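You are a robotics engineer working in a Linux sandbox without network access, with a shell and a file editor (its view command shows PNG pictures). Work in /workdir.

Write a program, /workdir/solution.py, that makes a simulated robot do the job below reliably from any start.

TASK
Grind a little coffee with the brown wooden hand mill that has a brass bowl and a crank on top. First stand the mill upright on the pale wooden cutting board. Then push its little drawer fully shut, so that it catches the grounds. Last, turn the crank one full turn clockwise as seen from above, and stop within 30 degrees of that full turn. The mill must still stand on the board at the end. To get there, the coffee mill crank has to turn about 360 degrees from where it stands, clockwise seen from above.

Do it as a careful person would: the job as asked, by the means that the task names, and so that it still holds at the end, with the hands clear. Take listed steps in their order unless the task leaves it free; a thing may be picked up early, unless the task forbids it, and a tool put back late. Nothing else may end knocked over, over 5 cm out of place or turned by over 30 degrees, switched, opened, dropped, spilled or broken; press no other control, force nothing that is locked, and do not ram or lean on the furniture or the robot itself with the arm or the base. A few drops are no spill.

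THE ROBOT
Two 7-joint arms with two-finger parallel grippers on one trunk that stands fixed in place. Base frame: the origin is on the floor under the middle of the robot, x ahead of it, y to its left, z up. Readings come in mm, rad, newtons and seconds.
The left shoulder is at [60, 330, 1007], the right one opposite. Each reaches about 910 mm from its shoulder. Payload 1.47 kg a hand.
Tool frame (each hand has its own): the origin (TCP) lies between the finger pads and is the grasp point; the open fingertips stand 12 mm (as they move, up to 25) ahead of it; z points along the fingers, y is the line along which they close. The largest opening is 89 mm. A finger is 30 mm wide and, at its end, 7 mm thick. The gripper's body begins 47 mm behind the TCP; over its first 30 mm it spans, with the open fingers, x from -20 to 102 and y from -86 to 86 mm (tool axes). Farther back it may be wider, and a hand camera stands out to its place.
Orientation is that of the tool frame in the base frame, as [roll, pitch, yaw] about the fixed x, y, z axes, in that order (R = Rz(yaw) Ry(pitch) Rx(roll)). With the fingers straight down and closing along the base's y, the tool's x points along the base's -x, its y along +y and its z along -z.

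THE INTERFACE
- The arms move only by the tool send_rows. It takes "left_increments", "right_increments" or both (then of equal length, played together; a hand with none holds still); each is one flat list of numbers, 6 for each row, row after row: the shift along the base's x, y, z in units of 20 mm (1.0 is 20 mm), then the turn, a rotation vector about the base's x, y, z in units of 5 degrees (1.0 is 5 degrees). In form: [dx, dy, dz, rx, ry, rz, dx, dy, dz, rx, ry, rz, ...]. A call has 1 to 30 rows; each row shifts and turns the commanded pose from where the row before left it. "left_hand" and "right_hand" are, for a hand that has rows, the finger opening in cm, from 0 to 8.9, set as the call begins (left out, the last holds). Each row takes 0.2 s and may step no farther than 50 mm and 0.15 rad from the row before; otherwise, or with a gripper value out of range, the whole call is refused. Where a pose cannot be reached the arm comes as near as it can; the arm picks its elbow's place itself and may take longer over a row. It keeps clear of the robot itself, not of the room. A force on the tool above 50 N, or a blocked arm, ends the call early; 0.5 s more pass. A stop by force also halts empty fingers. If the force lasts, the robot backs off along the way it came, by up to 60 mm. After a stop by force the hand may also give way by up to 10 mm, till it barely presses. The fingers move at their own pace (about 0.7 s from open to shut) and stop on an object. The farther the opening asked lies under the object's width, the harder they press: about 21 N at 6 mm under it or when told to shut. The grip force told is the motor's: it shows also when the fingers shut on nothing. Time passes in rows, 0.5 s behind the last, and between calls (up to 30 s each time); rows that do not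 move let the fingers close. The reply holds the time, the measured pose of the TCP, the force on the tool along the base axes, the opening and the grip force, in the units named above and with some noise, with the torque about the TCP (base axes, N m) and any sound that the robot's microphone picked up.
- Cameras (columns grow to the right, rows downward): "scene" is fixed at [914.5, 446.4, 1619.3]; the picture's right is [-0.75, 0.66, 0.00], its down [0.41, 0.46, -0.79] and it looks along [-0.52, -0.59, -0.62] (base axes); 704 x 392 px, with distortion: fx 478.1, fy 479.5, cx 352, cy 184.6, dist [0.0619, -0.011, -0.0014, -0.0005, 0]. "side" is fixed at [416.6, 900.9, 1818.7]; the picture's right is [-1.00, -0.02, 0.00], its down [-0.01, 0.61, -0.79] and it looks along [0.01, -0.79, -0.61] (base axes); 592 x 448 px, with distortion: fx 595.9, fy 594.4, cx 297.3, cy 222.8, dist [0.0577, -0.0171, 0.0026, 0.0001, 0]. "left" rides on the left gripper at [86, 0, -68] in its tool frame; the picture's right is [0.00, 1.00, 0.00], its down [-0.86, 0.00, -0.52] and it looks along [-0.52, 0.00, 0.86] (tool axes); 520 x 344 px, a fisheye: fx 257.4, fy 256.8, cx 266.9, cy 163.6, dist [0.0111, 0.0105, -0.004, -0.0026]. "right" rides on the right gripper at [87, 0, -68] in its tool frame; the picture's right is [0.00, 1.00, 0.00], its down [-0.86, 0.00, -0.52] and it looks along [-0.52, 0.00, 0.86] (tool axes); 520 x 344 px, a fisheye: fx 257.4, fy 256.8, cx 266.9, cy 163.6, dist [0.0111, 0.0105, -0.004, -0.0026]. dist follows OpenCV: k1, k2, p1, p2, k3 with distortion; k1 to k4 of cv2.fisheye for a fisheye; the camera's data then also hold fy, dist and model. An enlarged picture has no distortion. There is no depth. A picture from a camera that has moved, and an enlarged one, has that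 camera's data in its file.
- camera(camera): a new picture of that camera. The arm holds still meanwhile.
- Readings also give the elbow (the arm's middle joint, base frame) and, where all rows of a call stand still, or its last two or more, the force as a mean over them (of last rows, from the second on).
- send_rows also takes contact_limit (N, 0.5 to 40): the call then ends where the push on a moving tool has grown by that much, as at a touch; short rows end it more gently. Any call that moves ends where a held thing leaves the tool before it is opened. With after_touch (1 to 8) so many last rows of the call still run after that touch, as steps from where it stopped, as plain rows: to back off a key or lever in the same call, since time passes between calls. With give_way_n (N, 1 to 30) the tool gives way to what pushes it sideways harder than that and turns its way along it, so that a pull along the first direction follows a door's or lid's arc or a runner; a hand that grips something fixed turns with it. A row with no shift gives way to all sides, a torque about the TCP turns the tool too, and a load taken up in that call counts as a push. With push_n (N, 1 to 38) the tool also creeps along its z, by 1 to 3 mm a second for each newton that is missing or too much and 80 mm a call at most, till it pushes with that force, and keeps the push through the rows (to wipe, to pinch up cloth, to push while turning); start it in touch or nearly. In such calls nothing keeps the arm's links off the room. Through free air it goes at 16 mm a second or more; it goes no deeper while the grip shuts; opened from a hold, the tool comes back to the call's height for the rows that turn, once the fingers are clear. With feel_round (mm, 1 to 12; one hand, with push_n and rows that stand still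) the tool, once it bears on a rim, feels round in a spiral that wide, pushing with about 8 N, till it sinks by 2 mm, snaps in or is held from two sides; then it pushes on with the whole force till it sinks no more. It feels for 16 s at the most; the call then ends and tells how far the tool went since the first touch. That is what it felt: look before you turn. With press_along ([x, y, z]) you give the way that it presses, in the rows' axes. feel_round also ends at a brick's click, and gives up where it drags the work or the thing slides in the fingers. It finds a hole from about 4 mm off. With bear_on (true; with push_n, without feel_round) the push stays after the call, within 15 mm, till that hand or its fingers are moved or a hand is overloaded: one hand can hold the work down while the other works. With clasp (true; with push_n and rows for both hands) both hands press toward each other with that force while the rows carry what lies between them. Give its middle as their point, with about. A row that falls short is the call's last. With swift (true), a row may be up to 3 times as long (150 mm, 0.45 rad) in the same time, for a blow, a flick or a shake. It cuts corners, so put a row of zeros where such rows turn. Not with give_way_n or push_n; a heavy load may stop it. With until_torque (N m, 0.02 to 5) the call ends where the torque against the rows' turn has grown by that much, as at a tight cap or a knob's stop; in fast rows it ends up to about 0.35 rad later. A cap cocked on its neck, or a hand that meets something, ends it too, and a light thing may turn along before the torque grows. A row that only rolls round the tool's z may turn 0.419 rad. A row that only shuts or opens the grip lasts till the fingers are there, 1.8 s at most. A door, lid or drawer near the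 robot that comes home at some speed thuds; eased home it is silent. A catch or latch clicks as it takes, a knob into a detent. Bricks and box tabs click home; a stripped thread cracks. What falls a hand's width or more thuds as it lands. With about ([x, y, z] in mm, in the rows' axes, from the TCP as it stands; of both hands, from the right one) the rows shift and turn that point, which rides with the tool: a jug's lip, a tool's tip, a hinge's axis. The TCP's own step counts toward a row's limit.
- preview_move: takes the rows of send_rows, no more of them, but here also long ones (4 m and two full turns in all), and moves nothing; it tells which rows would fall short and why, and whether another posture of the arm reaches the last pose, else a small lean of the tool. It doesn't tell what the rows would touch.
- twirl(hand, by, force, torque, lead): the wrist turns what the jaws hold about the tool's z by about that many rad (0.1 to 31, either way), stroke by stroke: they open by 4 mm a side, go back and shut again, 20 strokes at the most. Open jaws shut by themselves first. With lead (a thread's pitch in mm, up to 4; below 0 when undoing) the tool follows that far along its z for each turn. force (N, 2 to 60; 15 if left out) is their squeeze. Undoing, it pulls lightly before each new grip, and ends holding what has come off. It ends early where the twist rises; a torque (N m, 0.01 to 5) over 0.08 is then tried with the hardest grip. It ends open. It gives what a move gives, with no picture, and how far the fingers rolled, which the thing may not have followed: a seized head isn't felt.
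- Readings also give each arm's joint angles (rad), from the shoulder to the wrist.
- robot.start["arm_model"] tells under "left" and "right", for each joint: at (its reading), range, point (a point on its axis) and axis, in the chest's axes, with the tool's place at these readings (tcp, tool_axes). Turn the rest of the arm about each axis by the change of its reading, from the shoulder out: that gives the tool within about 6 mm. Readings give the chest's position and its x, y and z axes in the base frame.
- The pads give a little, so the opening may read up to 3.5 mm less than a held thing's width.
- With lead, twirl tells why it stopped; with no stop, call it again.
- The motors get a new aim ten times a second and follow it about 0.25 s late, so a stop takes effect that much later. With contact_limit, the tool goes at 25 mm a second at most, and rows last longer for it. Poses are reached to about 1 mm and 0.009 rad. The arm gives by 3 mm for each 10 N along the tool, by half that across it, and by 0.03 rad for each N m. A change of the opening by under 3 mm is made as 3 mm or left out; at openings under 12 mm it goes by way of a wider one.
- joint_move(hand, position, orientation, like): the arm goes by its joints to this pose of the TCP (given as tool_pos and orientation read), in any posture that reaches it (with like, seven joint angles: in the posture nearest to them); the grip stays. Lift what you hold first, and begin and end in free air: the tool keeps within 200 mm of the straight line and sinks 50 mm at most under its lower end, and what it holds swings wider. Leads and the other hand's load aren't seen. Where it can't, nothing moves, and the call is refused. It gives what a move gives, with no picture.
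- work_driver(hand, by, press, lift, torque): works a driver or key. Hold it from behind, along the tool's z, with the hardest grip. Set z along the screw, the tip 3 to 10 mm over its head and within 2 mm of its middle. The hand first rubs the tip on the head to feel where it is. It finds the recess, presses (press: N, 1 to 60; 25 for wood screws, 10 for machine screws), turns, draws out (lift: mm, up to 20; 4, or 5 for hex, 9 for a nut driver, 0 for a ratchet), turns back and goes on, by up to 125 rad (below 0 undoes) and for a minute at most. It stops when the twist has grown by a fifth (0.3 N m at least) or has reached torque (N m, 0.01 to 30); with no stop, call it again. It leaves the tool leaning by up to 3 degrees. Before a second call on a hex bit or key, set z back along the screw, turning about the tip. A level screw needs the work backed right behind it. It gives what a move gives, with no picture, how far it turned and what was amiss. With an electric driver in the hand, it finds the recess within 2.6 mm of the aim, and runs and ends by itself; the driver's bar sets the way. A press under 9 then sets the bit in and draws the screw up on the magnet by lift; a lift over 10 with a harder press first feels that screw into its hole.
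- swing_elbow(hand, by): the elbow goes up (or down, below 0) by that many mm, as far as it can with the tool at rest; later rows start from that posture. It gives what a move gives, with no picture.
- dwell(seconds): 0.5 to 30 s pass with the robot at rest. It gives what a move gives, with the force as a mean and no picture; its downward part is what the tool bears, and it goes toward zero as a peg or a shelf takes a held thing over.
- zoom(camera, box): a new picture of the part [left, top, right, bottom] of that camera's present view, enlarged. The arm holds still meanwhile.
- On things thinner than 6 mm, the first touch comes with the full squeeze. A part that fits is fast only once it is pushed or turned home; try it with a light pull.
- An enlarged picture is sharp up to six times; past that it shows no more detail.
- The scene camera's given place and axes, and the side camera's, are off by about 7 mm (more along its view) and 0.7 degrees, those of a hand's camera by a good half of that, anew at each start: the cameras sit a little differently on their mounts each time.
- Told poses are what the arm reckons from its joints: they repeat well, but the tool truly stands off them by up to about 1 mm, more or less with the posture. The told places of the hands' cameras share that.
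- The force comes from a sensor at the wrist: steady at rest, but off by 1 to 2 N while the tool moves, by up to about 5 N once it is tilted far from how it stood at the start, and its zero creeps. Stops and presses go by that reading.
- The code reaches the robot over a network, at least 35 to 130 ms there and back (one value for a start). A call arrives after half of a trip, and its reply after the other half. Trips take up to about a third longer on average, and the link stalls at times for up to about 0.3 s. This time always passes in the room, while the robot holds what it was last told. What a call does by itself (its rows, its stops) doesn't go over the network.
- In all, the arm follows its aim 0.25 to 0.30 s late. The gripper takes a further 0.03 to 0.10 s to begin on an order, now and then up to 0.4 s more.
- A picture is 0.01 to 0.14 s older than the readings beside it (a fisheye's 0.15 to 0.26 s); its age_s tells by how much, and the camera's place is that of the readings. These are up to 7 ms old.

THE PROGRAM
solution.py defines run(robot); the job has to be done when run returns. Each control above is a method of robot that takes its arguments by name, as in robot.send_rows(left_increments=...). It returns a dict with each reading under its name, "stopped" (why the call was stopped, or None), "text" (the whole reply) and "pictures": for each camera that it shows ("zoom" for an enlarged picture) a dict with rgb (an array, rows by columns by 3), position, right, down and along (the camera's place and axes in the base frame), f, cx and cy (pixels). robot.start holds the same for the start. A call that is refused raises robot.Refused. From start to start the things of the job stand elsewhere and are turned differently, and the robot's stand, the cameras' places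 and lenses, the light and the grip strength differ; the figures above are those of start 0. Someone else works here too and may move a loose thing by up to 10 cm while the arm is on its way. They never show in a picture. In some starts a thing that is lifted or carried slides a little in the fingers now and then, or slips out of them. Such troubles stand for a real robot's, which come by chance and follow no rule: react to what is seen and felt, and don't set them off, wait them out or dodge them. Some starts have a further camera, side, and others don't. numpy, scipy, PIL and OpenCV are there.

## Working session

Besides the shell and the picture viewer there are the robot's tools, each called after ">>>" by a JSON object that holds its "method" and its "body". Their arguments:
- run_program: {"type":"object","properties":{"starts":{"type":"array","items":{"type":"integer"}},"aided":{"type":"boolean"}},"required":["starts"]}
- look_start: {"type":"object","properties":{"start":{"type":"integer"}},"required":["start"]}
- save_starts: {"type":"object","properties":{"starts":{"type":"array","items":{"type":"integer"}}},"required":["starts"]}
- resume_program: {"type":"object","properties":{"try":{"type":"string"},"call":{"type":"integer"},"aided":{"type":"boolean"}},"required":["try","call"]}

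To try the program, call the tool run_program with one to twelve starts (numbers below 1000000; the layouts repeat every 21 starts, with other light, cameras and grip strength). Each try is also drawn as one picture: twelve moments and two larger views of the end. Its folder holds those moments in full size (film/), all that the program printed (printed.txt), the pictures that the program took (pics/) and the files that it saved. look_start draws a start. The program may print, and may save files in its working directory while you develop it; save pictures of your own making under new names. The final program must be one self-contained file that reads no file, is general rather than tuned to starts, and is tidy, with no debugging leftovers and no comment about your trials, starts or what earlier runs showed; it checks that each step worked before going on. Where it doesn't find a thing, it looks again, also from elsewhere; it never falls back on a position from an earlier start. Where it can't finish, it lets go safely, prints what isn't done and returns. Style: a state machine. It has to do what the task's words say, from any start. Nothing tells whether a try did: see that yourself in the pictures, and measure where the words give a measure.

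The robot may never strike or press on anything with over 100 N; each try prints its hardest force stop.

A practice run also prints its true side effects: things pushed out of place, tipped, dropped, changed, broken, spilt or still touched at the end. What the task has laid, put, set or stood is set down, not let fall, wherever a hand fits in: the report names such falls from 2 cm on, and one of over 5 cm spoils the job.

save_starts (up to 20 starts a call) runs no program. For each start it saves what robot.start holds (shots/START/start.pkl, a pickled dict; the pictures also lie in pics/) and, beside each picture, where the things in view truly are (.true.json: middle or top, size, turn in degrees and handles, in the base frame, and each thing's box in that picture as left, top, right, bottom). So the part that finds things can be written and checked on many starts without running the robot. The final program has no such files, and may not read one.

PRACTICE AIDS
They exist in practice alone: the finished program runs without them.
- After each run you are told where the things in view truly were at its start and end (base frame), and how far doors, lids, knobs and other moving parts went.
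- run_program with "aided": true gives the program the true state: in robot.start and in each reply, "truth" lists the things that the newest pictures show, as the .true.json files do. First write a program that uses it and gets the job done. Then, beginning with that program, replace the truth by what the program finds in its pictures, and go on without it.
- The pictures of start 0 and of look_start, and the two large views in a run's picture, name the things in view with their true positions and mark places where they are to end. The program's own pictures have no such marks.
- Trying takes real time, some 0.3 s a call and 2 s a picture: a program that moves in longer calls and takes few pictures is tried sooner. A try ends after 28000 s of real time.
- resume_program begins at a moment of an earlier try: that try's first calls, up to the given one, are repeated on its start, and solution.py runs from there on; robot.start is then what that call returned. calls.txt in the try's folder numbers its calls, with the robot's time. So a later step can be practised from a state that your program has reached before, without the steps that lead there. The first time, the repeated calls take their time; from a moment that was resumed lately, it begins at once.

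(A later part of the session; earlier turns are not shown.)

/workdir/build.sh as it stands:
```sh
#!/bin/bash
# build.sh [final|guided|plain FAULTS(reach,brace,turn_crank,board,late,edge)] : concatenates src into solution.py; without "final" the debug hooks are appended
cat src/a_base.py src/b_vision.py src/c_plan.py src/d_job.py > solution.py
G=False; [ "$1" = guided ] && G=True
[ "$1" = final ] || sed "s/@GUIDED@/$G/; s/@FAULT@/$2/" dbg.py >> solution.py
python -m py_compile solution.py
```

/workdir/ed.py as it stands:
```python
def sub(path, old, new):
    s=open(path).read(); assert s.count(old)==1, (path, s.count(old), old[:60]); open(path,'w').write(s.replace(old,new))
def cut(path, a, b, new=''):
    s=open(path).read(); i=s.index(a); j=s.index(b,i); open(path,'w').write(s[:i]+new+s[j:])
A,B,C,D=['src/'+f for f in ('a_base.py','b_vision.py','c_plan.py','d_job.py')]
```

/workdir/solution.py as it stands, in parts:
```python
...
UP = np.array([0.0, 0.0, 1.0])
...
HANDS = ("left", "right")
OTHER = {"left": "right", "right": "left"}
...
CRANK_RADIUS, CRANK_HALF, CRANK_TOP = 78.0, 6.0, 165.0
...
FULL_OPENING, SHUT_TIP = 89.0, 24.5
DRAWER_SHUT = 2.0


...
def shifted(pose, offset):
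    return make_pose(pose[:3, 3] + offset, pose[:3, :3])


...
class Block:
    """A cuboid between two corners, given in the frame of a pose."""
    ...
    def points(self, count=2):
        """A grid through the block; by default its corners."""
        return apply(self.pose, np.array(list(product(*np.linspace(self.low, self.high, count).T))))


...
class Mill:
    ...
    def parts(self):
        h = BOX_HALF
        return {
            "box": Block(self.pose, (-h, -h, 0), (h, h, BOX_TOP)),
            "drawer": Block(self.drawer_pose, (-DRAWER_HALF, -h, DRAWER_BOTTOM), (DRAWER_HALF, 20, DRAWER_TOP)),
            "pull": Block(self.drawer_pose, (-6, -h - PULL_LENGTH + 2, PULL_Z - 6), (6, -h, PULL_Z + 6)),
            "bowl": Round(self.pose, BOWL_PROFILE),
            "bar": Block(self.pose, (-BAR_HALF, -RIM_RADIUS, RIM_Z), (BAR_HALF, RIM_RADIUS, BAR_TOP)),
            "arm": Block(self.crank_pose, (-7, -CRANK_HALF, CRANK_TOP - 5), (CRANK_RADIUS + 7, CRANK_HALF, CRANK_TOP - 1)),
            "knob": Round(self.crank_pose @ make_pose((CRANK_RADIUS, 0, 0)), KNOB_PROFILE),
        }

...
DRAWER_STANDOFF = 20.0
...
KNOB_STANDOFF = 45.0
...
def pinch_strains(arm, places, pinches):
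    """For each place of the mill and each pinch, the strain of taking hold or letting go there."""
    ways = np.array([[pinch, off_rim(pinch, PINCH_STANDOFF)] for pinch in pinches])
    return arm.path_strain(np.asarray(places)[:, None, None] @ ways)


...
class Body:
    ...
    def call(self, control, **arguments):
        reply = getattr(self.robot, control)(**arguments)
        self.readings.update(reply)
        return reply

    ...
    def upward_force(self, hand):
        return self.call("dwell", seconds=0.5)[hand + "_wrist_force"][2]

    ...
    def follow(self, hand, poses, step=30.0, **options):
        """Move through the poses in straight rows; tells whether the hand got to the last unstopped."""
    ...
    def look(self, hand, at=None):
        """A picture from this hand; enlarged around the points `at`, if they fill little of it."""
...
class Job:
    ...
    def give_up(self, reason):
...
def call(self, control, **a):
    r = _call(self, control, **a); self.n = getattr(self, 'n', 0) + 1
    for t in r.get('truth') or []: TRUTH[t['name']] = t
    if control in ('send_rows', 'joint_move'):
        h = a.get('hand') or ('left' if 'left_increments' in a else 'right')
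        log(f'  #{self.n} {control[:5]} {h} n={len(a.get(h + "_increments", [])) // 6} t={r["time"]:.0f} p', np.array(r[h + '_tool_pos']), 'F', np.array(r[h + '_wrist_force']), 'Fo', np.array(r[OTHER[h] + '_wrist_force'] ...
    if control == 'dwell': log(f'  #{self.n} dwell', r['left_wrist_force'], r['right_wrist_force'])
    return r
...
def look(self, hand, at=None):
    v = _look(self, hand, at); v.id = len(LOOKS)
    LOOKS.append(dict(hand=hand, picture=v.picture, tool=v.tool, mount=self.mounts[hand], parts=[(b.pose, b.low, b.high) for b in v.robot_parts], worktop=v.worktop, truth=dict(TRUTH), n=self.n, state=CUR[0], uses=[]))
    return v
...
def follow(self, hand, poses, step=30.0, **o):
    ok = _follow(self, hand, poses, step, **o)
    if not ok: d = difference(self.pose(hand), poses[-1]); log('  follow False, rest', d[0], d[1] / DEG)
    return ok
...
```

```bash
cd /workdir && cat src/c_plan.py
```

```text
# ---------------------------------------------------------------- planning

PINCH_OPENING = 32.0
PINCH_STANDOFF = 45.0
SHIFT_Z = WORKTOP_Z + 6
CARRY_Z = WORKTOP_Z + BOARD_THICKNESS + 11
DRAWER_STANDOFF = 20.0
BRACE_STANDOFF = 25.0
KNOB_STANDOFF = 45.0
REGRASP_COST = 8.0
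UNBRACED_COST = 14.0
WRIST = np.array([[0.0, 0.0, -260.0]])
SHUT_FINGERS = Block(np.eye(4), (-15, -7.5, SHUT_TIP - 40), (15, 7.5, SHUT_TIP)).points(11)


class Kinematics:
    """One arm's joints, to judge beforehand how comfortably it reaches a pose."""

    def __init__(self, start, hand):
        model = start["arm_model"][hand]
        chest = make_pose(start["chest position"], np.transpose(start["chest axes"]))
        self.readings = np.array(model["at"])
        self.points = apply(chest, np.array(model["point"]))
        self.axes = unit(model["axis"]) @ chest[:3, :3].T
        self.tool = chest @ make_pose(model["tcp"], np.transpose(model["tool_axes"]))
        self.shoulder = self.points[0]

    def bearing(self, points):
        return np.arctan2(points[..., 1] - self.shoulder[1], points[..., 0] - self.shoulder[0])

    def forward(self, joints):
        """The tool's poses, and how each joint shifts (per 300 mm) and turns them."""
        frame = np.tile(np.eye(4), (len(joints), 1, 1))
        step = frame.copy()
        points, axes = [], []
        for point, axis, angle in zip(self.points, self.axes, (joints - self.readings).T):
            points.append(frame[:, :3, :3] @ point + frame[:, :3, 3])
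            axes.append(frame[:, :3, :3] @ axis)
            step[:, :3, :3] = turn(np.outer(angle, axis))
            step[:, :3, 3] = point - step[:, :3, :3] @ point
            frame = frame @ step
        tool = frame @ self.tool
        effects = np.concatenate([np.cross(axes, tool[:, :3, 3] - points) / 300, axes], -1)
        return tool, effects.transpose(1, 2, 0)

    def postures(self, poses):
        """Joint angles with the elbow up, and whether they reach the poses."""
        joints = np.tile([0, 0.3, 0, 1.5, 0, 1.2, 0], (len(poses), 1))
        joints[:, 0] = self.bearing(poses[:, :3, 3]) * self.axes[0, 2]
        tool, _ = self.forward(joints)
        roll = tool[:, :3, :3].transpose(0, 2, 1) @ poses[:, :3, :3]
        joints[:, 6] = -np.arctan2(roll[:, 1, 0] - roll[:, 0, 1], roll[:, 0, 0] + roll[:, 1, 1])
        for _ in range(12):
            tool, effects = self.forward(joints)
            effects[:, :, 2] = 0
            twist = Rotation.from_matrix(poses[:, :3, :3] @ tool[:, :3, :3].transpose(0, 2, 1)).as_rotvec()
            miss = np.hstack([(poses - tool)[:, :3, 3] / 300, twist])
            back = effects.transpose(0, 2, 1)
            step = (back @ np.linalg.solve(effects @ back + 2e-3 * np.eye(6), miss[..., None]))[..., 0]
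            joints += step / np.maximum(1, np.abs(step).max(1, keepdims=True) / 0.5)
        return wrap(joints), np.linalg.norm(miss, axis=1) < 0.005

    def strain(self, poses):
        """0 for an easy pose, 3 at the end of a joint's useful range, infinite beyond; and the wrist's roll."""
        poses = np.asarray(poses)
        joints, reached = self.postures(poses.reshape(-1, 4, 4))
        elbow, forearm, wrist, roll = joints[:, 3:].T
        loads = np.array([ramp(elbow, 1.15, 0.6), ramp(elbow, 2.2, 2.7), ramp(np.abs(forearm), 0.6, 1.6),
                          ramp(wrist, 0.7, 0.25), ramp(np.abs(roll), 1.6, 2.8)])
        strain = np.where(reached & (loads < 1).all(0), 3 * (loads ** 2).sum(0), np.inf)
        return strain.reshape(poses.shape[:-2]), roll.reshape(poses.shape[:-2])

    def path_strain(self, paths):
        """The worst strain along each path; infinite if the wrist would have to roll past its stop."""
        strain, roll = self.strain(paths)
        return np.where(np.abs(np.diff(roll)).max(-1) < np.pi, strain.max(-1), np.inf)

    def viewpoint(self, target, back=170.0, height=310.0):
        """A pose from which the hand's camera looks down on this spot of the worktop."""
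        azimuth = self.bearing(target)
        position = target - back * heading(azimuth)
        return make_pose((*position[:2], WORKTOP_Z + height), tool_axes(azimuth, 40 * DEG))


def gaps(poses, opening, points):
    """For each tool pose, how near the fingers and how near the rest of the hand come to the points."""
    poses = np.asarray(poses)
    local = (points - poses[..., None, :3, 3]) @ poses[..., :3, :3]
    return [distance_to(blocks(np.eye(4), opening), local).min(-1) for blocks in (finger_blocks, palm_blocks)]


def clear_way(arm, obstacles, far, near, opening):
    """Three poses from high over the mill to near it, the middle one chosen to keep clear and in reach."""
    backs = [-heading(arm.bearing(near[:3, 3])), -near[:3, 2] * [1, 1, 0]]
    ways = [[far, shifted(near, rise * UP + draw), near]
            for rise, draw in product((5, 40, 80, 140, 200), (0, 50 * backs[0], 80 * backs[1]))]

    def cost(way):
        poses = subdivide(way, 15, 0.15)
        gap = np.minimum(*gaps(poses, opening, obstacles))
        length = sum(np.linalg.norm(difference(a, b)[0]) for a, b in zip(way, way[1:]))
        return (20 * ramp(min(gap[-1], 30) - gap.min(), 0, 25) + ramp(gap, 40, 0).sum() / 4
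                + min(arm.path_strain(poses), 12) + length / 100)

    return min(ways, key=cost)


def hand_cost(worktop, poses):
    """The price of having the hand at these poses, for how near it comes to other things."""
    points = apply_each(poses, HAND_POINTS)
    room = np.where(points[..., 2] < WORKTOP_Z + 120, worktop.clearance(points), np.inf).min(-1)
    return np.where(room > 5, 2 * ramp(room, 30, 5), np.inf)


def repeat_cost(poses, failures):
    """The price of coming at the mill in much the same way as a try that failed."""
    return sum(3 * ramp((poses[:, :3, :3] * failure[:3, :3]).sum((1, 2)), 2.7, 3.0) for failure in failures)


def fingertips_on(spot, direction, axes):
    """The tool's pose at which its shut fingertips, coming this way, first touch the spot."""
    tips = np.array(list(product((-15, 15), (-7.5, 7.5), [SHUT_TIP]))) @ axes.T
    lead = tips @ direction
    weights = np.exp((lead - lead.max()) / 2)
    contact = weights @ tips / weights.sum()
    return make_pose(spot - contact - direction * (lead.max() - contact @ direction), axes)


def drawer_pushes(mill, failures=()):
    """Tool poses, in the mill's frame, with the fingertips on the pull of the shut drawer; and their costs."""
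    options = np.array(list(product(np.arange(-80, 81, 20), (25, 35, 45, 55, 65), np.arange(-90, 91, 45)))) * DEG
    pull = np.array([0, -BOX_HALF - PULL_LENGTH, PULL_Z])
    poses = np.array([fingertips_on(pull, np.array([0, 1, 0]), tool_axes(np.pi / 2 + aside, tilt, roll))
                      for aside, tilt, roll in options])
    _, palm = gaps(poses, 0.0, unapply(mill.pose, replace(mill, drawer=0.0).hull()))
    costs = np.sum(((options - [0, 0.9, 0]) / [1.2, 0.6, 2]) ** 2, axis=1) + 2 * ramp(palm, 20, 8)
    usable = (palm > 8) & (apply_each(poses, HAND_POINTS)[..., 2].min(1) > 3)
    return poses[usable], (costs + repeat_cost(poses, failures))[usable]


def box_braces(mill, failures=()):
    """Tool poses, in the mill's frame, with the fingertips on a corner of the box's top; and their costs."""
    options = np.array(list(product(range(45, 360, 90), range(-75, 76, 25), (35, 45, 55, 65), (-90, 0, 90)))) * DEG
    poses = np.array([fingertips_on(heading(corner) * (64 if roll else 70) + UP * BOX_TOP, -UP,
                                    tool_axes(corner + np.pi + aside, tilt, roll))
                      for corner, aside, tilt, roll in options])
    raised = make_pose(UP * BRACE_STANDOFF) @ poses
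    gap = np.min(gaps([poses, raised], 0.0, unapply(mill.pose, mill.hull(but=("box",)))), axis=(0, 1))
    costs = ((options[:, 2] - 0.7) / 0.7) ** 2 + 2 * ramp(gap, 14, 4) + repeat_cost(poses, failures)
    return poses[gap > 4], costs[gap > 4]


@dataclass
class Closing:
    """A way to shut the drawer: one hand pushes it while the other, if it can, holds the mill down."""
    hand: str
    push: np.ndarray    # tool poses in the mill's frame
    brace: np.ndarray
    cost: float


def cheapest(arm, worktop, mill, choices, offset, count=40):
    """The easiest of these tool poses, each to be reached from the offset; with both ends of each way."""
    poses, costs = choices
    paths = mill.pose @ np.stack([make_pose(offset) @ poses, poses], 1)
    costs = costs + hand_cost(worktop, paths).max(1) + arm.path_strain(paths)
    return [(poses[i], paths[i], costs[i]) for i in np.argsort(costs)[:count] if np.isfinite(costs[i])]


def plan_closing(arms, worktop, mill, pushes, braces):
    """The easiest way to shut the drawer of the mill as it stands, or None."""
    closings = []
    for hand in HANDS:
        holds = cheapest(arms[OTHER[hand]], worktop, mill, braces, UP * BRACE_STANDOFF)
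        for push, stroke, cost in cheapest(arms[hand], worktop, mill, pushes, (0, -mill.drawer - DRAWER_STANDOFF, 0), 15):
            closings.append(Closing(hand, push, None, cost + UNBRACED_COST))
            if holds:
                holding = np.array([path[1] for _, path, _ in holds])
                hands_apart = np.minimum(*gaps(holding, 0.0, apply_each(stroke, HAND_POINTS).reshape(-1, 3)))
                wrists_apart = (apply(stroke[1], WRIST) - apply_each(holding, WRIST))[:, 0, 1] * SIDE[hand]
                crowding = np.maximum(ramp(hands_apart, 90, 40), ramp(wrists_apart, 280, 170))
                closings += [Closing(hand, push, brace, cost + extra + 4 * crowded)
                             for (brace, _, extra), crowded in zip(holds, crowding) if crowded < 1]
    return min(closings, key=lambda closing: closing.cost, default=None)


def behind_knob(angle, sense, axes, gap=0.0):
    """The tool's pose, in the mill's frame, at which the foremost part of the shut fingers meets the knob
    squarely, so that they push along its path (sense 1: clockwise) and do not shove the mill."""
    outward, ahead = heading(angle), heading(angle - sense * np.pi / 2)
    fingers = SHUT_FINGERS @ axes.T
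    height = CRANK_TOP + 14 - fingers[:, 2].min()
    lead = fingers @ ahead + np.interp(fingers[:, 2] + height, *np.transpose(KNOB_PROFILE), right=-50)
    aside = np.average(fingers @ outward, weights=np.exp((lead - lead.max()) / 1.2))
    return make_pose(outward * (CRANK_RADIUS - aside) - ahead * (lead.max() + gap) + UP * height, axes)


def crank_stroke(arm, mill, sweep, failures):
    """Tool poses, in the mill's frame, that come down behind the knob, push it round clockwise by the sweep
    and rise again; and their cost. Fingers that draw the knob toward the robot should stand steeply."""
    sense, azimuth = np.sign(sweep), arm.bearing(mill.foot) - mill.yaw
    angles = mill.crank - sweep * np.linspace(0, 1, 2 + int(abs(sweep) / (3 * DEG)))
    drawing = np.maximum(-np.cos(angles - sense * np.pi / 2 - azimuth), 0) ** 2
    strokes, costs = [], []
    for first, last in product(np.arange(10, 71, 6) * DEG, repeat=2):
        if abs(last - first) <= abs(sweep) / 3:
            tilts = np.linspace(first, last, len(angles))
            arc = [behind_knob(angle, sense, tool_axes(azimuth, tilt)) for angle, tilt in zip(angles, tilts)]
            before, after = (behind_knob(angles[end], sense, arc[end][:3, :3], 14) for end in (0, -1))
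            strokes.append([shifted(before, KNOB_STANDOFF * UP), before, *arc, after, shifted(after, KNOB_STANDOFF * UP)])
            costs.append(np.mean(((tilts - 0.3) / 0.6) ** 2) + 3 * np.max(drawing * np.tan(tilts) ** 2))
    strokes = np.array(strokes)
    costs = costs + arm.path_strain(mill.pose @ strokes) + repeat_cost(strokes[:, 0], failures)
    return strokes[costs.argmin()], costs.min()


def rim_pinch(bearing, lean, flip):
    """The tool's pose, in the mill's frame, that pinches the bowl's wall at this bearing."""
    outward = heading(bearing)
    up_wall = UP * np.cos(BOWL_SLOPE) + outward * np.sin(BOWL_SLOPE)
    across = outward * np.cos(BOWL_SLOPE) - UP * np.sin(BOWL_SLOPE)
    axes = np.column_stack([np.cross(up_wall, across), across, -up_wall]) @ turn((0, lean, 0)) @ turn(UP * flip)
    depth = 28 - 13 * abs(np.sin(lean))
    on_wall = outward * (RIM_RADIUS - 1.5 - 4 * np.sin(lean) ** 2) + UP * RIM_Z - 8 * up_wall
    return make_pose(on_wall + axes[:, 2] * ((depth - 8) / np.cos(lean) - SHUT_TIP), axes)


def outward_of(pinch):
    return unit(pinch[:3, 1] * [1, 1, 0]) * np.sign(pinch[:2, 1] @ pinch[:2, 3])


def off_rim(pinch, distance):
    """The pinch (in the mill's frame) drawn back along the bowl's wall."""
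    return shifted(pinch, distance * (UP * np.cos(BOWL_SLOPE) + outward_of(pinch) * np.sin(BOWL_SLOPE)))


def sag_cost(pinch):
    """The price of letting the mill hang freely in this pinch: it tips if the fingers lean along the rim."""
    return 1.5 * abs(pinch[:3, 2] @ np.cross(UP, outward_of(pinch)) / np.sin(10 * DEG)) ** 3


def rim_pinches(mill, failures=()):
    """The pinches that keep clear of the crank and the crossbar; and their costs."""
    options = np.array(list(product(np.arange(0, 360, 15), np.arange(-40, 41, 10), (0, 180)))) * DEG
    pinches = np.array([rim_pinch(*option) for option in options])
    ways = [[off_rim(pinch, distance) for distance in np.linspace(0, PINCH_STANDOFF, 4)] for pinch in pinches]
    gap = np.min(gaps(ways, PINCH_OPENING, unapply(mill.pose, mill.hull(but=("bowl",)))), axis=(0, 2))
    costs = 2 * (options[:, 1] / (40 * DEG)) ** 2 + 2 * ramp(gap, 14, 5) + repeat_cost(pinches, failures)
    return pinches[gap > 5], costs[gap > 5]


def pinch_strains(arm, places, pinches):
    """For each place of the mill and each pinch, the strain of taking hold or letting go there."""
    ways = np.array([[pinch, off_rim(pinch, PINCH_STANDOFF)] for pinch in pinches])
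    return arm.path_strain(np.asarray(places)[:, None, None] @ ways)


@dataclass
class Transfer:
    """A way to move the mill in one grip."""
    hand: str
    pinch: np.ndarray   # the tool's pose in the mill's frame
    route: np.ndarray   # the mill's poses on the way
    goal: np.ndarray    # its pose once set down
    low: bool           # whether it stays just over the worktop, where it cannot tip far
    cost: float


def route_between(mill, goal, spin, bulge):
    """The mill's poses along a curve that bulges toward the robot, while it turns by spin."""
    s = np.linspace(0, 1, 17)
    eased = s * s * (3 - 2 * s)
    positions = mill.foot + np.outer(eased, goal[:3, 3] - mill.foot) - np.outer(4 * s * (1 - s), (bulge, 0, 0))
    return np.array([level_pose((x, y, SHIFT_Z), mill.yaw + spin * e) for (x, y, _), e in zip(positions, eased)])


def next_stretch(route, mill, board):
    """How many poses of the route to pass before the next look: few where a slipping mill could catch the board."""
    lengths = np.cumsum(np.linalg.norm(np.diff(route[:, :3, 3], axis=0), axis=1))
    gap = board.gap(apply_each(route, mill.footprint())).min(1)
    at_edge = np.flatnonzero((gap < 8) & (gap > -20))
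    return min([1 + np.searchsorted(lengths, 130, side="right"), *np.maximum(at_edge, 3)])


def place_cost(worktop, mill, poses):
    """The price of having the mill at these poses: near other things, or near the worktop's edge."""
    return (10 * ramp(worktop.clearance(apply_each(poses, mill.footprint())).min(-1), 35, 0) ** 2
            + 10 * ramp(poses[..., 0, 3] - worktop.edge, 65, 20) ** 2)


def board_goals(arms, worktop, mill, board):
    """Places on the board, square with it, and the cost of the work that remains at each."""
    pushes, braces = drawer_pushes(mill), box_braces(mill)
    goals = []
    for quarter in range(4):
        middle = board.pose @ level_pose((0, 0, 0), quarter * np.pi / 2)
        work = 0.0
        if mill.drawer > 4 * DRAWER_SHUT:
            closing = plan_closing(arms, worktop, replace(mill, pose=middle), pushes, braces)
            work = 4 * REGRASP_COST if closing is None else closing.cost
        for along in (0, -18, 18):
            pose = shifted(middle, along * board.pose[:3, 1])
            reach = min(np.linalg.norm((pose[:3, 3] - arm.shoulder)[:2]) for arm in arms.values())
            goals.append((pose, work + 2 * ramp(reach, 680, 800) + abs(along) / 12 + place_cost(worktop, mill, pose)))
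    return goals


def relay_goals(arms, worktop, mill, board, finals, pinches):
    """Places beside the board where the mill can be taken anew, and the cost of what remains from each."""
    side = np.sign(mill.foot[1] - board.middle[1])
    spots = product(worktop.edge + np.array([65, 100, 135]), board.middle[1] + side * np.arange(150, 440, 40))
    places = np.array([level_pose((*spot, WORKTOP_Z), yaw) for spot, yaw in product(spots, np.arange(12) * np.pi / 6)])
    places = places[board.gap(apply_each(places, mill.footprint())).min(1) > 12]
    ends, work = map(np.array, zip(*finals))
    spins = np.array([[np.linalg.norm(difference(place, end)[1]) for end in ends] for place in places])
    lengths = np.linalg.norm(places[:, None, :3, 3] - ends[:, :3, 3], axis=-1)
    poses, costs = pinches
    costs = costs + [sag_cost(pinch) for pinch in poses]
    steady = costs < 5
    lifts = 2 * REGRASP_COST + 3 * spins
    for arm in arms.values() if steady.any() else ():
        strains = np.maximum(pinch_strains(arm, places, poses[steady])[:, None], pinch_strains(arm, ends, poses[steady]))
        lifts = np.minimum(lifts, (strains + costs[steady]).min(-1) + 0.4 * spins)
    remaining = REGRASP_COST + (lifts + work + lengths / 150).min(1) + place_cost(worktop, mill, places)
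    return list(zip(places, remaining))


def transfers_to(arms, worktop, mill, board, goals, hand, pinches):
    """The best few transfers by this hand."""
    arm = arms[hand]
    pinches, costs = pinches
    taking = pinch_strains(arm, [mill.pose], pinches)[0]
    pinches, costs, taking = (values[np.isfinite(taking)] for values in (pinches, costs, taking))
    if not len(pinches):
        return []
    ends, remaining = map(np.array, zip(*goals))
    sags = np.array([sag_cost(pinch) for pinch in pinches])
    strains = np.maximum(taking, pinch_strains(arm, ends, pinches))
    totals = costs + strains + remaining[:, None] + np.outer(ends[:, 2, 3] > SHIFT_Z, sags)
    transfers = []
    for g, p in zip(*np.unravel_index(np.argsort(totals, axis=None)[:40], totals.shape)):
        if not np.isfinite(totals[g, p]):
            break
        short = wrap(difference(mill.pose, ends[g])[1][2])
        for spin in (short, short - np.copysign(2 * np.pi, short)):
            bulges = np.array([0, 30, 60, 100, -30])
            routes = np.array([route_between(mill, ends[g], spin, bulge) for bulge in bulges])
            low = board.gap(apply_each(routes, mill.footprint())).min((1, 2)) > 8
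            routes[~low, :, 2, 3] = CARRY_Z
            risks = place_cost(worktop, mill, routes)
            risks = np.maximum(risks - np.maximum(risks[:, :1], risks[:, -1:]), 0).max(1) + risks.mean(1)
            risks += np.abs(bulges) / 200 + ~low * sags[p]
            best = risks.argmin()
            strain = max(arm.path_strain(routes[best] @ pinches[p]), strains[g, p])
            cost = costs[p] + strain + risks[best] + remaining[g] + 0.4 * abs(spin)
            transfers.append(Transfer(hand, pinches[p], routes[best], ends[g], low[best], cost))
    return [transfer for transfer in transfers if np.isfinite(transfer.cost)]


def plan_transfer(arms, worktop, mill, board, grips, pinches):
    """The best transfer toward the board, or None.

    grips gives the pinches that each hand may use for it, pinches those that a later grip may use.
    """
    def transfers(goals):
        return [t for hand in grips for t in transfers_to(arms, worktop, mill, board, goals, hand, grips[hand])]

    finals = board_goals(arms, worktop, mill, board)
    found = transfers(finals)
    if min([t.cost for t in found], default=np.inf) > REGRASP_COST + min(cost for _, cost in finals):
        found += transfers(relay_goals(arms, worktop, mill, board, finals, pinches))
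    return min(found, key=lambda transfer: transfer.cost, default=None)
```

```bash
cd /workdir && cat src/d_job.py
```

```text
# ---------------------------------------------------------------- the robot

def side_pose(hand, x, y, z, azimuth, tilt):
    """A pose given for the left hand, mirrored for the right one."""
    return make_pose((x, SIDE[hand] * y, z), tool_axes(SIDE[hand] * azimuth * DEG, tilt * DEG))


class Body:
    """The robot's arms, grippers and hand cameras, with their latest readings."""

    def __init__(self, robot):
        self.robot = robot
        self.readings = dict(robot.start)
        self.arms = {hand: Kinematics(robot.start, hand) for hand in HANDS}
        self.mounts = {hand: np.zeros(6) for hand in HANDS}
        self.worktop_colours = dict.fromkeys(HANDS)
        self.first_views = {hand: View(robot.start["pictures"][hand], self.pose(hand)) for hand in HANDS}

    def call(self, control, **arguments):
        reply = getattr(self.robot, control)(**arguments)
        self.readings.update(reply)
        return reply

    def pose(self, hand):
        axes = Rotation.from_euler("xyz", self.readings[hand + "_orientation"]).as_matrix()
        return make_pose(self.readings[hand + "_tool_pos"], axes)

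    def opening(self, hand):
        return self.readings[hand + "_width"]

    def upward_force(self, hand):
        return self.call("dwell", seconds=0.5)[hand + "_wrist_force"][2]

    def is_at(self, hand, pose, tolerance=6.0):
        shift, twist = difference(self.pose(hand), pose)
        return np.linalg.norm(shift) < tolerance and np.linalg.norm(twist) < tolerance / 100

    def rows(self, hand, poses, step):
        poses = [self.pose(hand), *subdivide([self.pose(hand), *poses], step, min(step / 200, 0.14))]
        steps = [difference(a, b) for a, b in zip(poses, poses[1:])]
        return np.array([[*shift / 20, *twist / (5 * DEG)] for shift, twist in steps])

    def follow(self, hand, poses, step=30.0, **options):
        """Move through the poses in straight rows; tells whether the hand got to the last unstopped."""
        rows = self.rows(hand, poses, step)
        for first in range(0, len(rows), 30):
            increments = {hand + "_increments": rows[first:first + 30].ravel().tolist()}
            if self.call("send_rows", **increments, **options)["stopped"]:
                return False
        return self.is_at(hand, poses[-1])

    def swing(self, hand, pose):
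        """Go through free air, high over the worktop, into the arm's easiest posture for this pose."""
        if self.is_at(hand, pose):
            return
        posture = self.arms[hand].postures(pose[None])[0][0]
        try:
            self.call("joint_move", hand=hand, position=pose[:3, 3].tolist(), like=posture.tolist(),
                      orientation=Rotation.from_matrix(pose[:3, :3]).as_euler("xyz").tolist())
        except self.robot.Refused:
            self.follow(hand, [pose])

    def set_opening(self, hand, opening):
        self.call("send_rows", **{hand + "_increments": [0.0] * 18, hand + "_hand": opening / 10})

    def bear_down(self, hand, force):
        self.call("send_rows", **{hand + "_increments": [0.0] * 48}, push_n=force, press_along=[0, 0, -1], bear_on=True)

    def look(self, hand, at=None):
        """A picture from this hand; enlarged around the points `at`, if they fill little of it."""
        tool, first = self.pose(hand), self.first_views[hand]
        picture = None
        if at is not None:
            pixels = first.project(apply(first.tool, unapply(tool, at)))
            size = np.array(first.colour.shape[1::-1])
            low, high = np.clip([pixels.min(0) - 12, pixels.max(0) + 12], 0, size).astype(int)
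            if (high - low).min() > 40 and (high - low).max() < 330:
                picture = self.call("zoom", camera=hand, box=[*low.tolist(), *high.tolist()])["pictures"]["zoom"]
        if picture is None:
            picture = self.call("camera", camera=hand)["pictures"][hand]
        far, opening = self.pose(OTHER[hand]), self.opening(OTHER[hand])
        parts = (finger_blocks(tool, self.opening(hand)) + palm_blocks(tool, self.opening(hand))[:4]
                 + finger_blocks(far, opening) + palm_blocks(far, opening))
        return View(picture, tool, self.mounts[hand], parts, self.worktop_colours[hand])

    def overview(self, hand):
        """A picture of the whole worktop, which also tells how the camera sits and how it renders colour."""
        self.worktop_colours[hand] = None
        view = self.look(hand)
        mount, support = calibrate_mount([self.first_views[hand], view])
        if support > 0.7:
            self.mounts[hand] = mount
        self.worktop_colours[hand] = view.worktop
        return View(view.picture, view.tool, self.mounts[hand], view.robot_parts, view.worktop)


# ---------------------------------------------------------------- the job

# Poses of the left hand (x, y, z, azimuth and tilt in degrees) from which the worktop is searched.
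OVERVIEWS = ((520, 190, 1290, 0, 40), (570, 170, 1350, 0, 45), (500, 330, 1290, 0, 45), (440, 170, 1330, 0, 55))
LOOKOUT = (400, 430, 1290, -30, 55)

PINCHED = (1.5, 18.0)
BRACE_FORCE = 20.0
MOST_OVERHANG = 12.0
LONGEST_STROKE = 135 * DEG
CRANK_TOLERANCE = 12 * DEG


class State(Enum):
    SURVEY = auto()
    INSPECT = auto()
    DECIDE = auto()
    REACH = auto()
    LIFT = auto()
    CARRY = auto()
    SET_DOWN = auto()
    LET_GO = auto()
    BRACE = auto()
    SHUT_DRAWER = auto()
    UNBRACE = auto()
    TURN_CRANK = auto()
    FINISH = auto()
    DONE = auto()


MOST_VISITS = {State.SURVEY: 8, State.REACH: 20, State.BRACE: 8, State.TURN_CRANK: 16}


class Stuck(Exception):
    """The job cannot be carried on."""


class Job:
    def __init__(self, robot):
        self.body = Body(robot)
        self.hand = "left"
        self.mill = self.board = self.worktop = self.transfer = self.closing = None
        self.held = None        # the mill's pose in the tool's frame while it is gripped
        self.bracing = None     # the hand that holds the mill down
        self.failures = []      # tool poses, in the mill's frame, that did not work
        self.first_crank = None
        self.pushed_round = 0.0     # how far clockwise the crank should have gone by now
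        self.drawer_pushes = 0
        self.drawer_seen_home = False

    def run(self):
        state, visits = State.SURVEY, Counter()
        try:
            while state is not State.DONE:
                visits[state] += 1
                if visits[state] > MOST_VISITS.get(state, 120):
                    raise Stuck(f"too many tries at {state.name}")
                state = getattr(self, state.name.lower())()
        except (Stuck, self.body.robot.Refused) as reason:
            self.give_up(reason)

    # what is known

    @property
    def turned(self):
        """How far the crank is seen to have gone clockwise."""
        if self.mill is None:
            return 0.0
        return self.pushed_round + wrap(self.first_crank - self.mill.crank - self.pushed_round)

    def on_board(self):
        return self.board.overhang(self.mill) < MOST_OVERHANG and self.mill.tilt < 3 * DEG

    def drawer_is_shut(self):
        return self.drawer_seen_home and self.mill.drawer < 4 * DRAWER_SHUT

    def crank_to_go(self):
        return 2 * np.pi - self.turned

    def around_mill(self, margin):
        return Block(self.mill.pose, (-margin, -margin, 0), (margin, margin, 150)).points()

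    def mill_stayed(self):
        """Look at the mill again; tells whether it stands about as it was thought to, for all that can be seen."""
        view = self.body.look(self.hand, self.around_mill(100))
        if view.shows(self.mill.edges()[:, 0], self.mill.solids()).mean() < 0.15:
            return True
        mill = confirm_mill([view], self.mill)
        if mill is None:
            return False
        former, self.mill = self.mill, mill
        shift, twist = difference(former.pose, mill.pose)
        return np.linalg.norm(shift) < 12 and np.linalg.norm(twist) < 8 * DEG

    # moving about the mill

    def viewpoint(self):
        """Where the working hand begins and ends each task."""
        if self.bracing == OTHER[self.hand]:
            return side_pose(self.hand, *LOOKOUT)
        return self.body.arms[self.hand].viewpoint(self.mill.foot)

    def take_over(self, hand):
        """Bring this hand over the mill, and the other out of its way."""
        self.hand = hand
        self.body.swing(OTHER[hand], side_pose(OTHER[hand], *LOOKOUT))
        self.body.swing(hand, self.viewpoint())

    def way_to(self, near):
        """Poses from the viewpoint to one near the mill that keep clear of the mill and the other hand."""
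        obstacles = np.concatenate([self.mill.hull(), apply(self.body.pose(OTHER[self.hand]), HAND_POINTS)])
        return clear_way(self.body.arms[self.hand], obstacles, self.viewpoint(), near, self.body.opening(self.hand))

    def withdraw(self, *first):
        """Back to the viewpoint, by way of these poses."""
        if first:
            self.body.follow(self.hand, first, 10)
        self.body.follow(self.hand, self.way_to(self.body.pose(self.hand))[-2::-1])
        return State.INSPECT

    def approach(self, near):
        """Go to a pose (in the mill's frame) close to it; tells whether the mill is still there."""
        way = self.way_to(self.mill.pose @ near)
        arrived = self.body.follow(self.hand, way[1:], contact_limit=8) and self.mill_stayed()
        if not arrived:
            self.failures.append(near)
        return arrived

    # states

    def survey(self):
        for overview in OVERVIEWS:
            for hand in HANDS:
                self.body.swing(hand, side_pose(hand, *overview))
                if self.body.opening(hand) < FULL_OPENING - 1:
                    self.body.set_opening(hand, FULL_OPENING)
            views = [self.body.overview(hand) for hand in HANDS]
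            rough = mill_at(views, rim_places(views, WORKTOP_Z)[0], self.mill)
            board = find_board(views, rough.solids()) or find_board(views, rough.solids(), self.board)
            mill = board and find_mill(views, board, rough)
            if mill:
                if self.mill is None:
                    self.first_crank = mill.crank
                self.mill, self.board, self.worktop = mill, board, Worktop(views, mill, board)
                return State.DECIDE
        raise Stuck("the mill or the board was not found")

    def inspect(self):
        self.take_over(self.hand)
        view = self.body.look(self.hand, self.around_mill(125))
        mill = find_mill([view], self.board, self.mill)
        if mill is None:
            return State.SURVEY
        self.mill = mill
        if find_board([view], mill.solids(), self.board) is not self.board:
            return State.SURVEY
        return State.DECIDE

    def decide(self):
        if not self.on_board():
            return State.REACH
        if not self.drawer_is_shut():
            return State.BRACE
        if abs(self.crank_to_go()) > CRANK_TOLERANCE:
            return State.TURN_CRANK
        return State.FINISH

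    def reach(self):
        """Choose how to move the mill, and bring the open fingers to either side of its bowl's wall."""
        pinches = rim_pinches(self.mill, self.failures)
        self.transfer = plan_transfer(self.body.arms, self.worktop, self.mill, self.board,
                                      dict.fromkeys(HANDS, pinches), pinches)
        if self.transfer is None:
            raise Stuck("no way to carry the mill to the board is in reach")
        self.take_over(self.transfer.hand)
        if not self.mill_stayed():
            return State.INSPECT
        self.body.set_opening(self.hand, PINCH_OPENING)
        standoff = off_rim(self.transfer.pinch, PINCH_STANDOFF)
        if not self.approach(standoff):
            return self.withdraw()
        poses = [self.mill.pose @ standoff, self.mill.pose @ self.transfer.pinch]
        if not (self.body.follow(self.hand, poses, 4, contact_limit=5) and self.mill_stayed()):
            return self.withdraw(poses[0])
        return State.LIFT

    def is_pinching(self):
        return PINCHED[0] < self.body.opening(self.hand) < PINCHED[1]

    def lift(self):
        body, hand = self.body, self.hand
        body.set_opening(hand, 0.0)
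        self.held = np.linalg.inv(body.pose(hand)) @ self.mill.pose
        if not self.is_pinching():
            return self.abandon_grip()
        raised = shifted(self.transfer.route[0], UP * (2 if self.transfer.low else 4))
        body.follow(hand, [shifted(body.pose(hand), UP * (raised[2, 3] - self.mill.foot[2]))], 3)
        return State.CARRY

    def abandon_grip(self):
        self.failures.append(self.transfer.pinch)
        return State.SET_DOWN

    def sees_held_mill(self, views):
        """Find how the mill hangs in the fingers; tells whether it is still held well."""
        tool = self.body.pose(self.hand)
        mill = find_held_mill(views, replace(self.mill, pose=tool @ self.held), tool)
        if mill is None:
            return False
        self.mill = replace(self.mill, pose=mill.pose)
        self.held = np.linalg.inv(tool) @ mill.pose
        shift, twist = difference(self.transfer.pinch, np.linalg.inv(self.held))
        return np.linalg.norm(shift) < 16 and np.linalg.norm(twist) < 15 * DEG

    def carry(self):
        """Check the grip and the board, then move the mill one stretch along its route."""
        body, hand = self.body, self.hand
        views = [body.look(hand), body.look(OTHER[hand], Block(self.board.pose, (-170, -190, 0), (170, 190, 0)).points())]
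        self.mill = replace(self.mill, pose=body.pose(hand) @ self.held)
        if not (self.is_pinching() and (self.transfer.low or self.sees_held_mill(views[:1]))):
            return self.abandon_grip()
        board = find_board(views, self.mill.solids(), self.board)
        if board is not self.board:
            self.board = board
            grip = {hand: (np.linalg.inv(self.held)[None], np.zeros(1))}
            transfer = plan_transfer(body.arms, self.worktop, self.mill, board, grip, rim_pinches(self.mill))
            if transfer is None:
                return State.SET_DOWN
            self.transfer = replace(transfer, pinch=self.transfer.pinch)
        route = self.transfer.route
        if not len(route):
            return State.SET_DOWN
        count = next_stretch(route, self.mill, self.board)
        self.transfer.route = route[count:]
        if body.follow(hand, route[:count] @ np.linalg.inv(self.held), 10):
            return State.CARRY
        return self.abandon_grip()

    def set_down(self):
        """Lower the mill until what is under it takes all its weight."""
        body, hand = self.body, self.hand
        if PINCHED[0] < body.opening(hand):
            if not len(self.transfer.route):
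                body.follow(hand, [shifted(self.transfer.goal, 6 * UP) @ np.linalg.inv(self.held)], 3, contact_limit=5)
            foot = (body.pose(hand) @ self.held)[:3, 3]
            body.follow(hand, [shifted(body.pose(hand), UP * (WORKTOP_Z - 3 - foot[2]))], 1, contact_limit=10)
        self.mill = replace(self.mill, pose=body.pose(hand) @ self.held)
        return State.LET_GO

    def let_go(self):
        self.body.set_opening(self.hand, PINCH_OPENING)
        pinch, self.held = np.linalg.inv(self.held), None
        return self.withdraw(self.body.pose(self.hand) @ np.linalg.inv(pinch) @ off_rim(pinch, PINCH_STANDOFF))

    def brace(self):
        """Choose how to shut the drawer, and hold the mill down with the hand that will not push."""
        body = self.body
        self.closing = plan_closing(body.arms, self.worktop, self.mill,
                                    drawer_pushes(self.mill, self.failures), box_braces(self.mill, self.failures))
        if self.closing is None:
            return State.REACH
        hand = self.closing.hand if self.closing.brace is None else OTHER[self.closing.hand]
        self.take_over(hand)
        if not self.mill_stayed():
            return State.INSPECT
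        if self.closing.brace is None:
            return State.SHUT_DRAWER
        body.set_opening(hand, 0.0)
        standoff = shifted(self.closing.brace, UP * BRACE_STANDOFF)
        if not self.approach(standoff):
            return self.withdraw()
        above, touch = self.mill.pose @ standoff, self.mill.pose @ self.closing.brace
        body.follow(hand, [above, shifted(touch, -9 * UP)], 2, contact_limit=4)
        if not body.is_at(hand, touch, 7):
            self.failures.append(standoff)
            return self.withdraw(above)
        body.bear_down(hand, BRACE_FORCE)
        self.bracing, self.hand = hand, self.closing.hand
        return State.SHUT_DRAWER

    def shut_drawer(self):
        """Push the pull until the drawer meets its stop, then look at it from close by."""
        body, hand, push = self.body, self.hand, self.closing.push
        body.set_opening(hand, 0.0)
        standoff = shifted(push, (0, -self.mill.drawer - DRAWER_STANDOFF, 0))
        if self.approach(standoff):
            self.drawer_pushes += 1
            beyond = 6.0 if self.bracing else 3.0
            nearly, home = shifted(push, (0, -8, 0)), shifted(push, (0, beyond, 0))
            body.follow(hand, [self.mill.pose @ standoff, self.mill.pose @ nearly], 4, contact_limit=20)
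            body.follow(hand, [self.mill.pose @ home], 1, contact_limit=7)
            self.mill = replace(self.mill, drawer=0.0)
            body.follow(hand, [self.mill.pose @ shifted(push, (0, -2 * DRAWER_STANDOFF, 0))], 10)
            self.drawer_seen_home = self.mill_stayed() and self.mill.drawer < DRAWER_SHUT * min(self.drawer_pushes, 2)
        self.withdraw()
        return State.UNBRACE

    def unbrace(self):
        if self.bracing is None:
            return State.INSPECT
        self.hand, self.bracing = self.bracing, None
        above = shifted(self.body.pose(self.hand), UP * BRACE_STANDOFF)
        self.body.follow(self.hand, [above], 10)    # this much is used up in taking the push off
        return self.withdraw(above)

    def turn_crank(self):
        """Push the knob a stroke farther round with the shut fingers."""
        body = self.body
        sweep = self.crank_to_go() / np.ceil(abs(self.crank_to_go()) / LONGEST_STROKE)
        strokes = {hand: crank_stroke(body.arms[hand], self.mill, sweep, self.failures) for hand in HANDS}
        hand = min(HANDS, key=lambda hand: strokes[hand][1] - 0.7 * (hand == self.hand))
        stroke, cost = strokes[hand]
        if not np.isfinite(cost):
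            raise Stuck("the crank is out of reach")
        self.take_over(hand)
        if not self.mill_stayed():
            return State.INSPECT
        body.set_opening(hand, 0.0)
        if not self.approach(stroke[0]):
            return self.withdraw()
        poses = self.mill.pose @ stroke
        if not body.follow(hand, poses[:2], 5, contact_limit=4):
            self.failures.append(stroke[0])
            return self.withdraw(poses[0])
        went_round = body.follow(hand, poses[2:-2], 6, contact_limit=10)
        self.pushed_round = self.turned + sweep
        self.mill = replace(self.mill, crank=self.mill.crank - sweep)
        if went_round:
            return self.withdraw(*poses[-2:])
        return self.withdraw(shifted(body.pose(hand), KNOB_STANDOFF * UP))

    def finish(self):
        self.body.swing(self.hand, side_pose(self.hand, *LOOKOUT))
        print(f"The mill stands on the board with its drawer shut; the crank went {self.turned / DEG:.0f} degrees.")
        return State.DONE

    def give_up(self, reason):
        try:
            if self.held is not None:
                self.set_down()
                self.let_go()
            elif self.mill is not None:
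                self.withdraw()
                self.unbrace()
        except self.body.robot.Refused:
            print("The hand could not be drawn back.")
        known = self.mill is not None
        steps = {"standing the mill on the board": known and self.on_board(),
                 "shutting the drawer": known and self.drawer_is_shut(),
                 "turning the crank once": abs(self.crank_to_go()) < 25 * DEG}
        print(f"Stopped: {reason}. Not done: {', '.join(step for step, done in steps.items() if not done) or 'nothing'}.")


def run(robot):
    Job(robot).run()
```

```bash
cd /workdir && cp -r src src_v3 && cat > e.py <<'EOF'
from ed import *
s=open(D).read().replace("self.drawer_pushes","self.pushes_made"); open(D,"w").write(s)
sub(D,"self.mill.drawer < 4 * DRAWER_SHUT","self.mill.drawer < DRAWER_AJAR")
sub(C,"mill.drawer > 4 * DRAWER_SHUT","mill.drawer > DRAWER_AJAR")
sub(A,"DRAWER_SHUT = 2.0\n","DRAWER_SHUT, DRAWER_AJAR = 2.0, 10.0    # as judged from close by, and from above\n")
sub(D,"body.follow(hand, [self.mill.pose @ home], 1, contact_limit=7)","body.follow(hand, [self.mill.pose @ home], 1, contact_limit=7 * min(self.pushes_made, 3))")
EOF
python e.py && ./build.sh final && wc solution.py && awk 'length>120{print FILENAME":"FNR": "length}' src/*.py; python -m pyflakes solution.py 2>&1 | head; python - <<'EOF'
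import ast,re,collections
src=open('/workdir/solution.py').read()
t=ast.parse(src)
names=set()
for n in ast.walk(t):
    if isinstance(n,(ast.FunctionDef,ast.ClassDef)): names.add(n.name)
for n in t.body:
    if isinstance(n,ast.Assign):
        for x in ast.walk(n.targets[0]):
            if isinstance(x,ast.Name): names.add(x.id)
    if isinstance(n,(ast.Import,ast.ImportFrom)):
        for a in n.names: names.add(a.asname or a.name)
for k in sorted(names):
    c=len(re.findall(r'\b'+k+r'\b',src))
    if c<2: print('unused',k)
for f in ast.walk(t):
    if isinstance(f,ast.FunctionDef):
        loads={x.id for x in ast.walk(f) if isinstance(x,ast.Name) and isinstance(x.ctx,ast.Load)}
        st={x.id for x in ast.walk(f) if isinstance(x,ast.Name) and isinstance(x.ctx,ast.Store)}|{a.arg for a in f.args.args}
        u=st-loads-{'_','self'}
        if u: print(f.name,u)
attrs=collections.Counter(x.attr for x in ast.walk(t) if isinstance(x,ast.Attribute) and isinstance(x.ctx,ast.Load))
print([x.attr for x in ast.walk(t) if isinstance(x,ast.Attribute) and isinstance(x.ctx,ast.Store) and x.attr not in attrs])
EOF
grep -n "^# ---" -B3 solution.py | cut -c1-80; grep -n "#" solution.py | grep -v "# ---" | cut -c1-150
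```

```text
 1582  8716 74995 solution.py
src/a_base.py:289: 123
src/c_plan.py:176: 122
src/c_plan.py:211: 122
src/c_plan.py:323: 121
src/d_job.py:316: 122
src/d_job.py:449: 122
python3.13: No module named pyflakes
unused decide
unused finish
unused inspect
unused lift
unused shut_drawer
unused survey
unused turn_crank
unused upward_force
[]
36-DRAWER_SHUT, DRAWER_AJAR = 2.0, 10.0    # as judged from close by, and from a
37-
38-
39:# ---------------------------------------------------------------- geometry
--
339-        return float(self.gap(corners).max())
340-
341-
342:# ---------------------------------------------------------------- vision
--
755-        cells = (points[..., :2] - [MAP_X[0], MAP_Y[0]]) / MAP_STEP
756-        return ndimage.map_coordinates(self.room, np.moveaxis(cells, -1, 0),
757-
758:# ---------------------------------------------------------------- planning
--
1129-    return min(found, key=lambda transfer: transfer.cost, default=None)
1130-
1131-
1132:# ---------------------------------------------------------------- the robo
--
1225-        return View(view.picture, view.tool, self.mounts[hand], view.robot_
1226-
1227-
1228:# ---------------------------------------------------------------- the job
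36:DRAWER_SHUT, DRAWER_AJAR = 2.0, 10.0    # as judged from close by, and from above
249:    drawer: float   # how far it stands out
250:    crank: float    # its angle in the mill's frame, anticlockwise from x
319:    pose: np.ndarray    # the middle of its top
349:# The silhouette of the open finger on the tool's +y side, as its own camera sees it.
358:# How far a fit may move the mill: shift (3), rotation (3), drawer and crank.
914:    push: np.ndarray    # tool poses in the mill's frame
1019:    pinch: np.ndarray   # the tool's pose in the mill's frame
1020:    route: np.ndarray   # the mill's poses on the way
1021:    goal: np.ndarray    # its pose once set down
1022:    low: bool           # whether it stays just over the worktop, where it cannot tip far
1230:# Poses of the left hand (x, y, z, azimuth and tilt in degrees) from which the worktop is searched.
1270:        self.held = None        # the mill's pose in the tool's frame while it is gripped
1271:        self.bracing = None     # the hand that holds the mill down
1272:        self.failures = []      # tool poses, in the mill's frame, that did not work
1274:        self.pushed_round = 0.0     # how far clockwise the crank should have gone by now
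1289:    # what is known
1322:    # moving about the mill
1356:    # states
1530:        self.body.follow(self.hand, [above], 10)    # this much is used up in taking the push off
```

```bash
cd /workdir && cat > e.py <<'EOF'
from ed import *
sub(D,'''    def upward_force(self, hand):
        return self.call("dwell", seconds=0.5)[hand + "_wrist_force"][2]

''','')
sub(A,'''            "arm": Block(self.crank_pose, (-7, -CRANK_HALF, CRANK_TOP - 5), (CRANK_RADIUS + 7, CRANK_HALF, CRANK_TOP - 1)),
''','''            "arm": Block(self.crank_pose, (-7, -CRANK_HALF, CRANK_TOP - 5),
                         (CRANK_RADIUS + 7, CRANK_HALF, CRANK_TOP - 1)),
''')
sub(C,'''    closings = []
    for hand in HANDS:
''','''    closings, run_up = [], (0, -mill.drawer - DRAWER_STANDOFF, 0)
    for hand in HANDS:
''')
sub(C,"pushes, (0, -mill.drawer - DRAWER_STANDOFF, 0), 15):","pushes, run_up, 15):")
sub(C,'''            strokes.append([shifted(before, KNOB_STANDOFF * UP), before, *arc, after, shifted(after, KNOB_STANDOFF * UP)])
''','''            rise = KNOB_STANDOFF * UP
            strokes.append([shifted(before, rise), before, *arc, after, shifted(after, rise)])
''')
sub(C,'''        strains = np.maximum(pinch_strains(arm, places, poses[steady])[:, None], pinch_strains(arm, ends, poses[steady]))
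''','''        strains = np.maximum(pinch_strains(arm, places, poses[steady])[:, None],
                             pinch_strains(arm, ends, poses[steady]))
''')
sub(D,'''        views = [body.look(hand), body.look(OTHER[hand], Block(self.board.pose, (-170, -190, 0), (170, 190, 0)).points())]
''','''        around_board = Block(self.board.pose, (-170, -190, 0), (170, 190, 0)).points()
        views = [body.look(hand), body.look(OTHER[hand], around_board)]
''')
sub(D,'''        print(f"Stopped: {reason}. Not done: {', '.join(step for step, done in steps.items() if not done) or 'nothing'}.")
''','''        undone = ", ".join(step for step, done in steps.items() if not done)
        print(f"Stopped: {reason}. Not done: {undone or 'nothing'}.")
''')
sub(D,'''class Job:
    def __init__''','''class Job:
    """The state machine. Each state is the method of that name, which returns the next state.

    Every action ends in INSPECT, and DECIDE then picks the first step that the pictures do not show done.
    """

    def __init__''')
sub(D,'''        self.held = None        # the mill's pose in the tool's frame while it is gripped
        self.bracing = None     # the hand that holds the mill down
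        self.failures = []      # tool poses, in the mill's frame, that did not work
''','''        self.held = None            # the mill's pose in the tool's frame while it is gripped
        self.bracing = None         # the hand that holds the mill down
        self.failures = []          # tool poses, in the mill's frame, that did not work
''')
sub(D,'''        except (Stuck, self.body.robot.Refused) as reason:
            self.give_up(reason)''','''        except (Stuck, self.body.robot.Refused) as reason:
            self.give_up(reason)
        except Exception as error:
            self.give_up(f"unforeseen {error!r}")''')
s=open(C).read(); open(C,"w").write("\n"+s)
EOF
python e.py && ./build.sh final && awk 'length>120{print FILENAME":"FNR": "length}' src/*.py; tail -32 solution.py; grep -n "^# ---.*planning" -B3 solution.py | cut -c1-60; grep -c -i "truth\|fault\|debug\|pickle\|open(" solution.py
```

```text
        went_round = body.follow(hand, poses[2:-2], 6, contact_limit=10)
        self.pushed_round = self.turned + sweep
        self.mill = replace(self.mill, crank=self.mill.crank - sweep)
        if went_round:
            return self.withdraw(*poses[-2:])
        return self.withdraw(shifted(body.pose(hand), KNOB_STANDOFF * UP))

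    def finish(self):
        self.body.swing(self.hand, side_pose(self.hand, *LOOKOUT))
        print(f"The mill stands on the board with its drawer shut; the crank went {self.turned / DEG:.0f} degrees.")
        return State.DONE

    def give_up(self, reason):
        try:
            if self.held is not None:
                self.set_down()
                self.let_go()
            elif self.mill is not None:
                self.withdraw()
                self.unbrace()
        except self.body.robot.Refused:
            print("The hand could not be drawn back.")
        known = self.mill is not None
        steps = {"standing the mill on the board": known and self.on_board(),
                 "shutting the drawer": known and self.drawer_is_shut(),
                 "turning the crank once": abs(self.crank_to_go()) < 25 * DEG}
        undone = ", ".join(step for step, done in steps.items() if not done)
        print(f"Stopped: {reason}. Not done: {undone or 'nothing'}.")


def run(robot):
    Job(robot).run()
757-        return ndimage.map_coordinates(self.room, np.mov
758-
759-
760:# ------------------------------------------------------
4
```

```bash
cd /workdir && grep -n -i "truth\|fault\|debug\|pickle\|open(" solution.py | cut -c1-140
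```

```text
133:        """A grid through the block; by default its corners."""
943:    return min(closings, key=lambda closing: closing.cost, default=None)
1131:    if min([t.cost for t in found], default=np.inf) > REGRASP_COST + min(cost for _, cost in finals):
1133:    return min(found, key=lambda transfer: transfer.cost, default=None)
```

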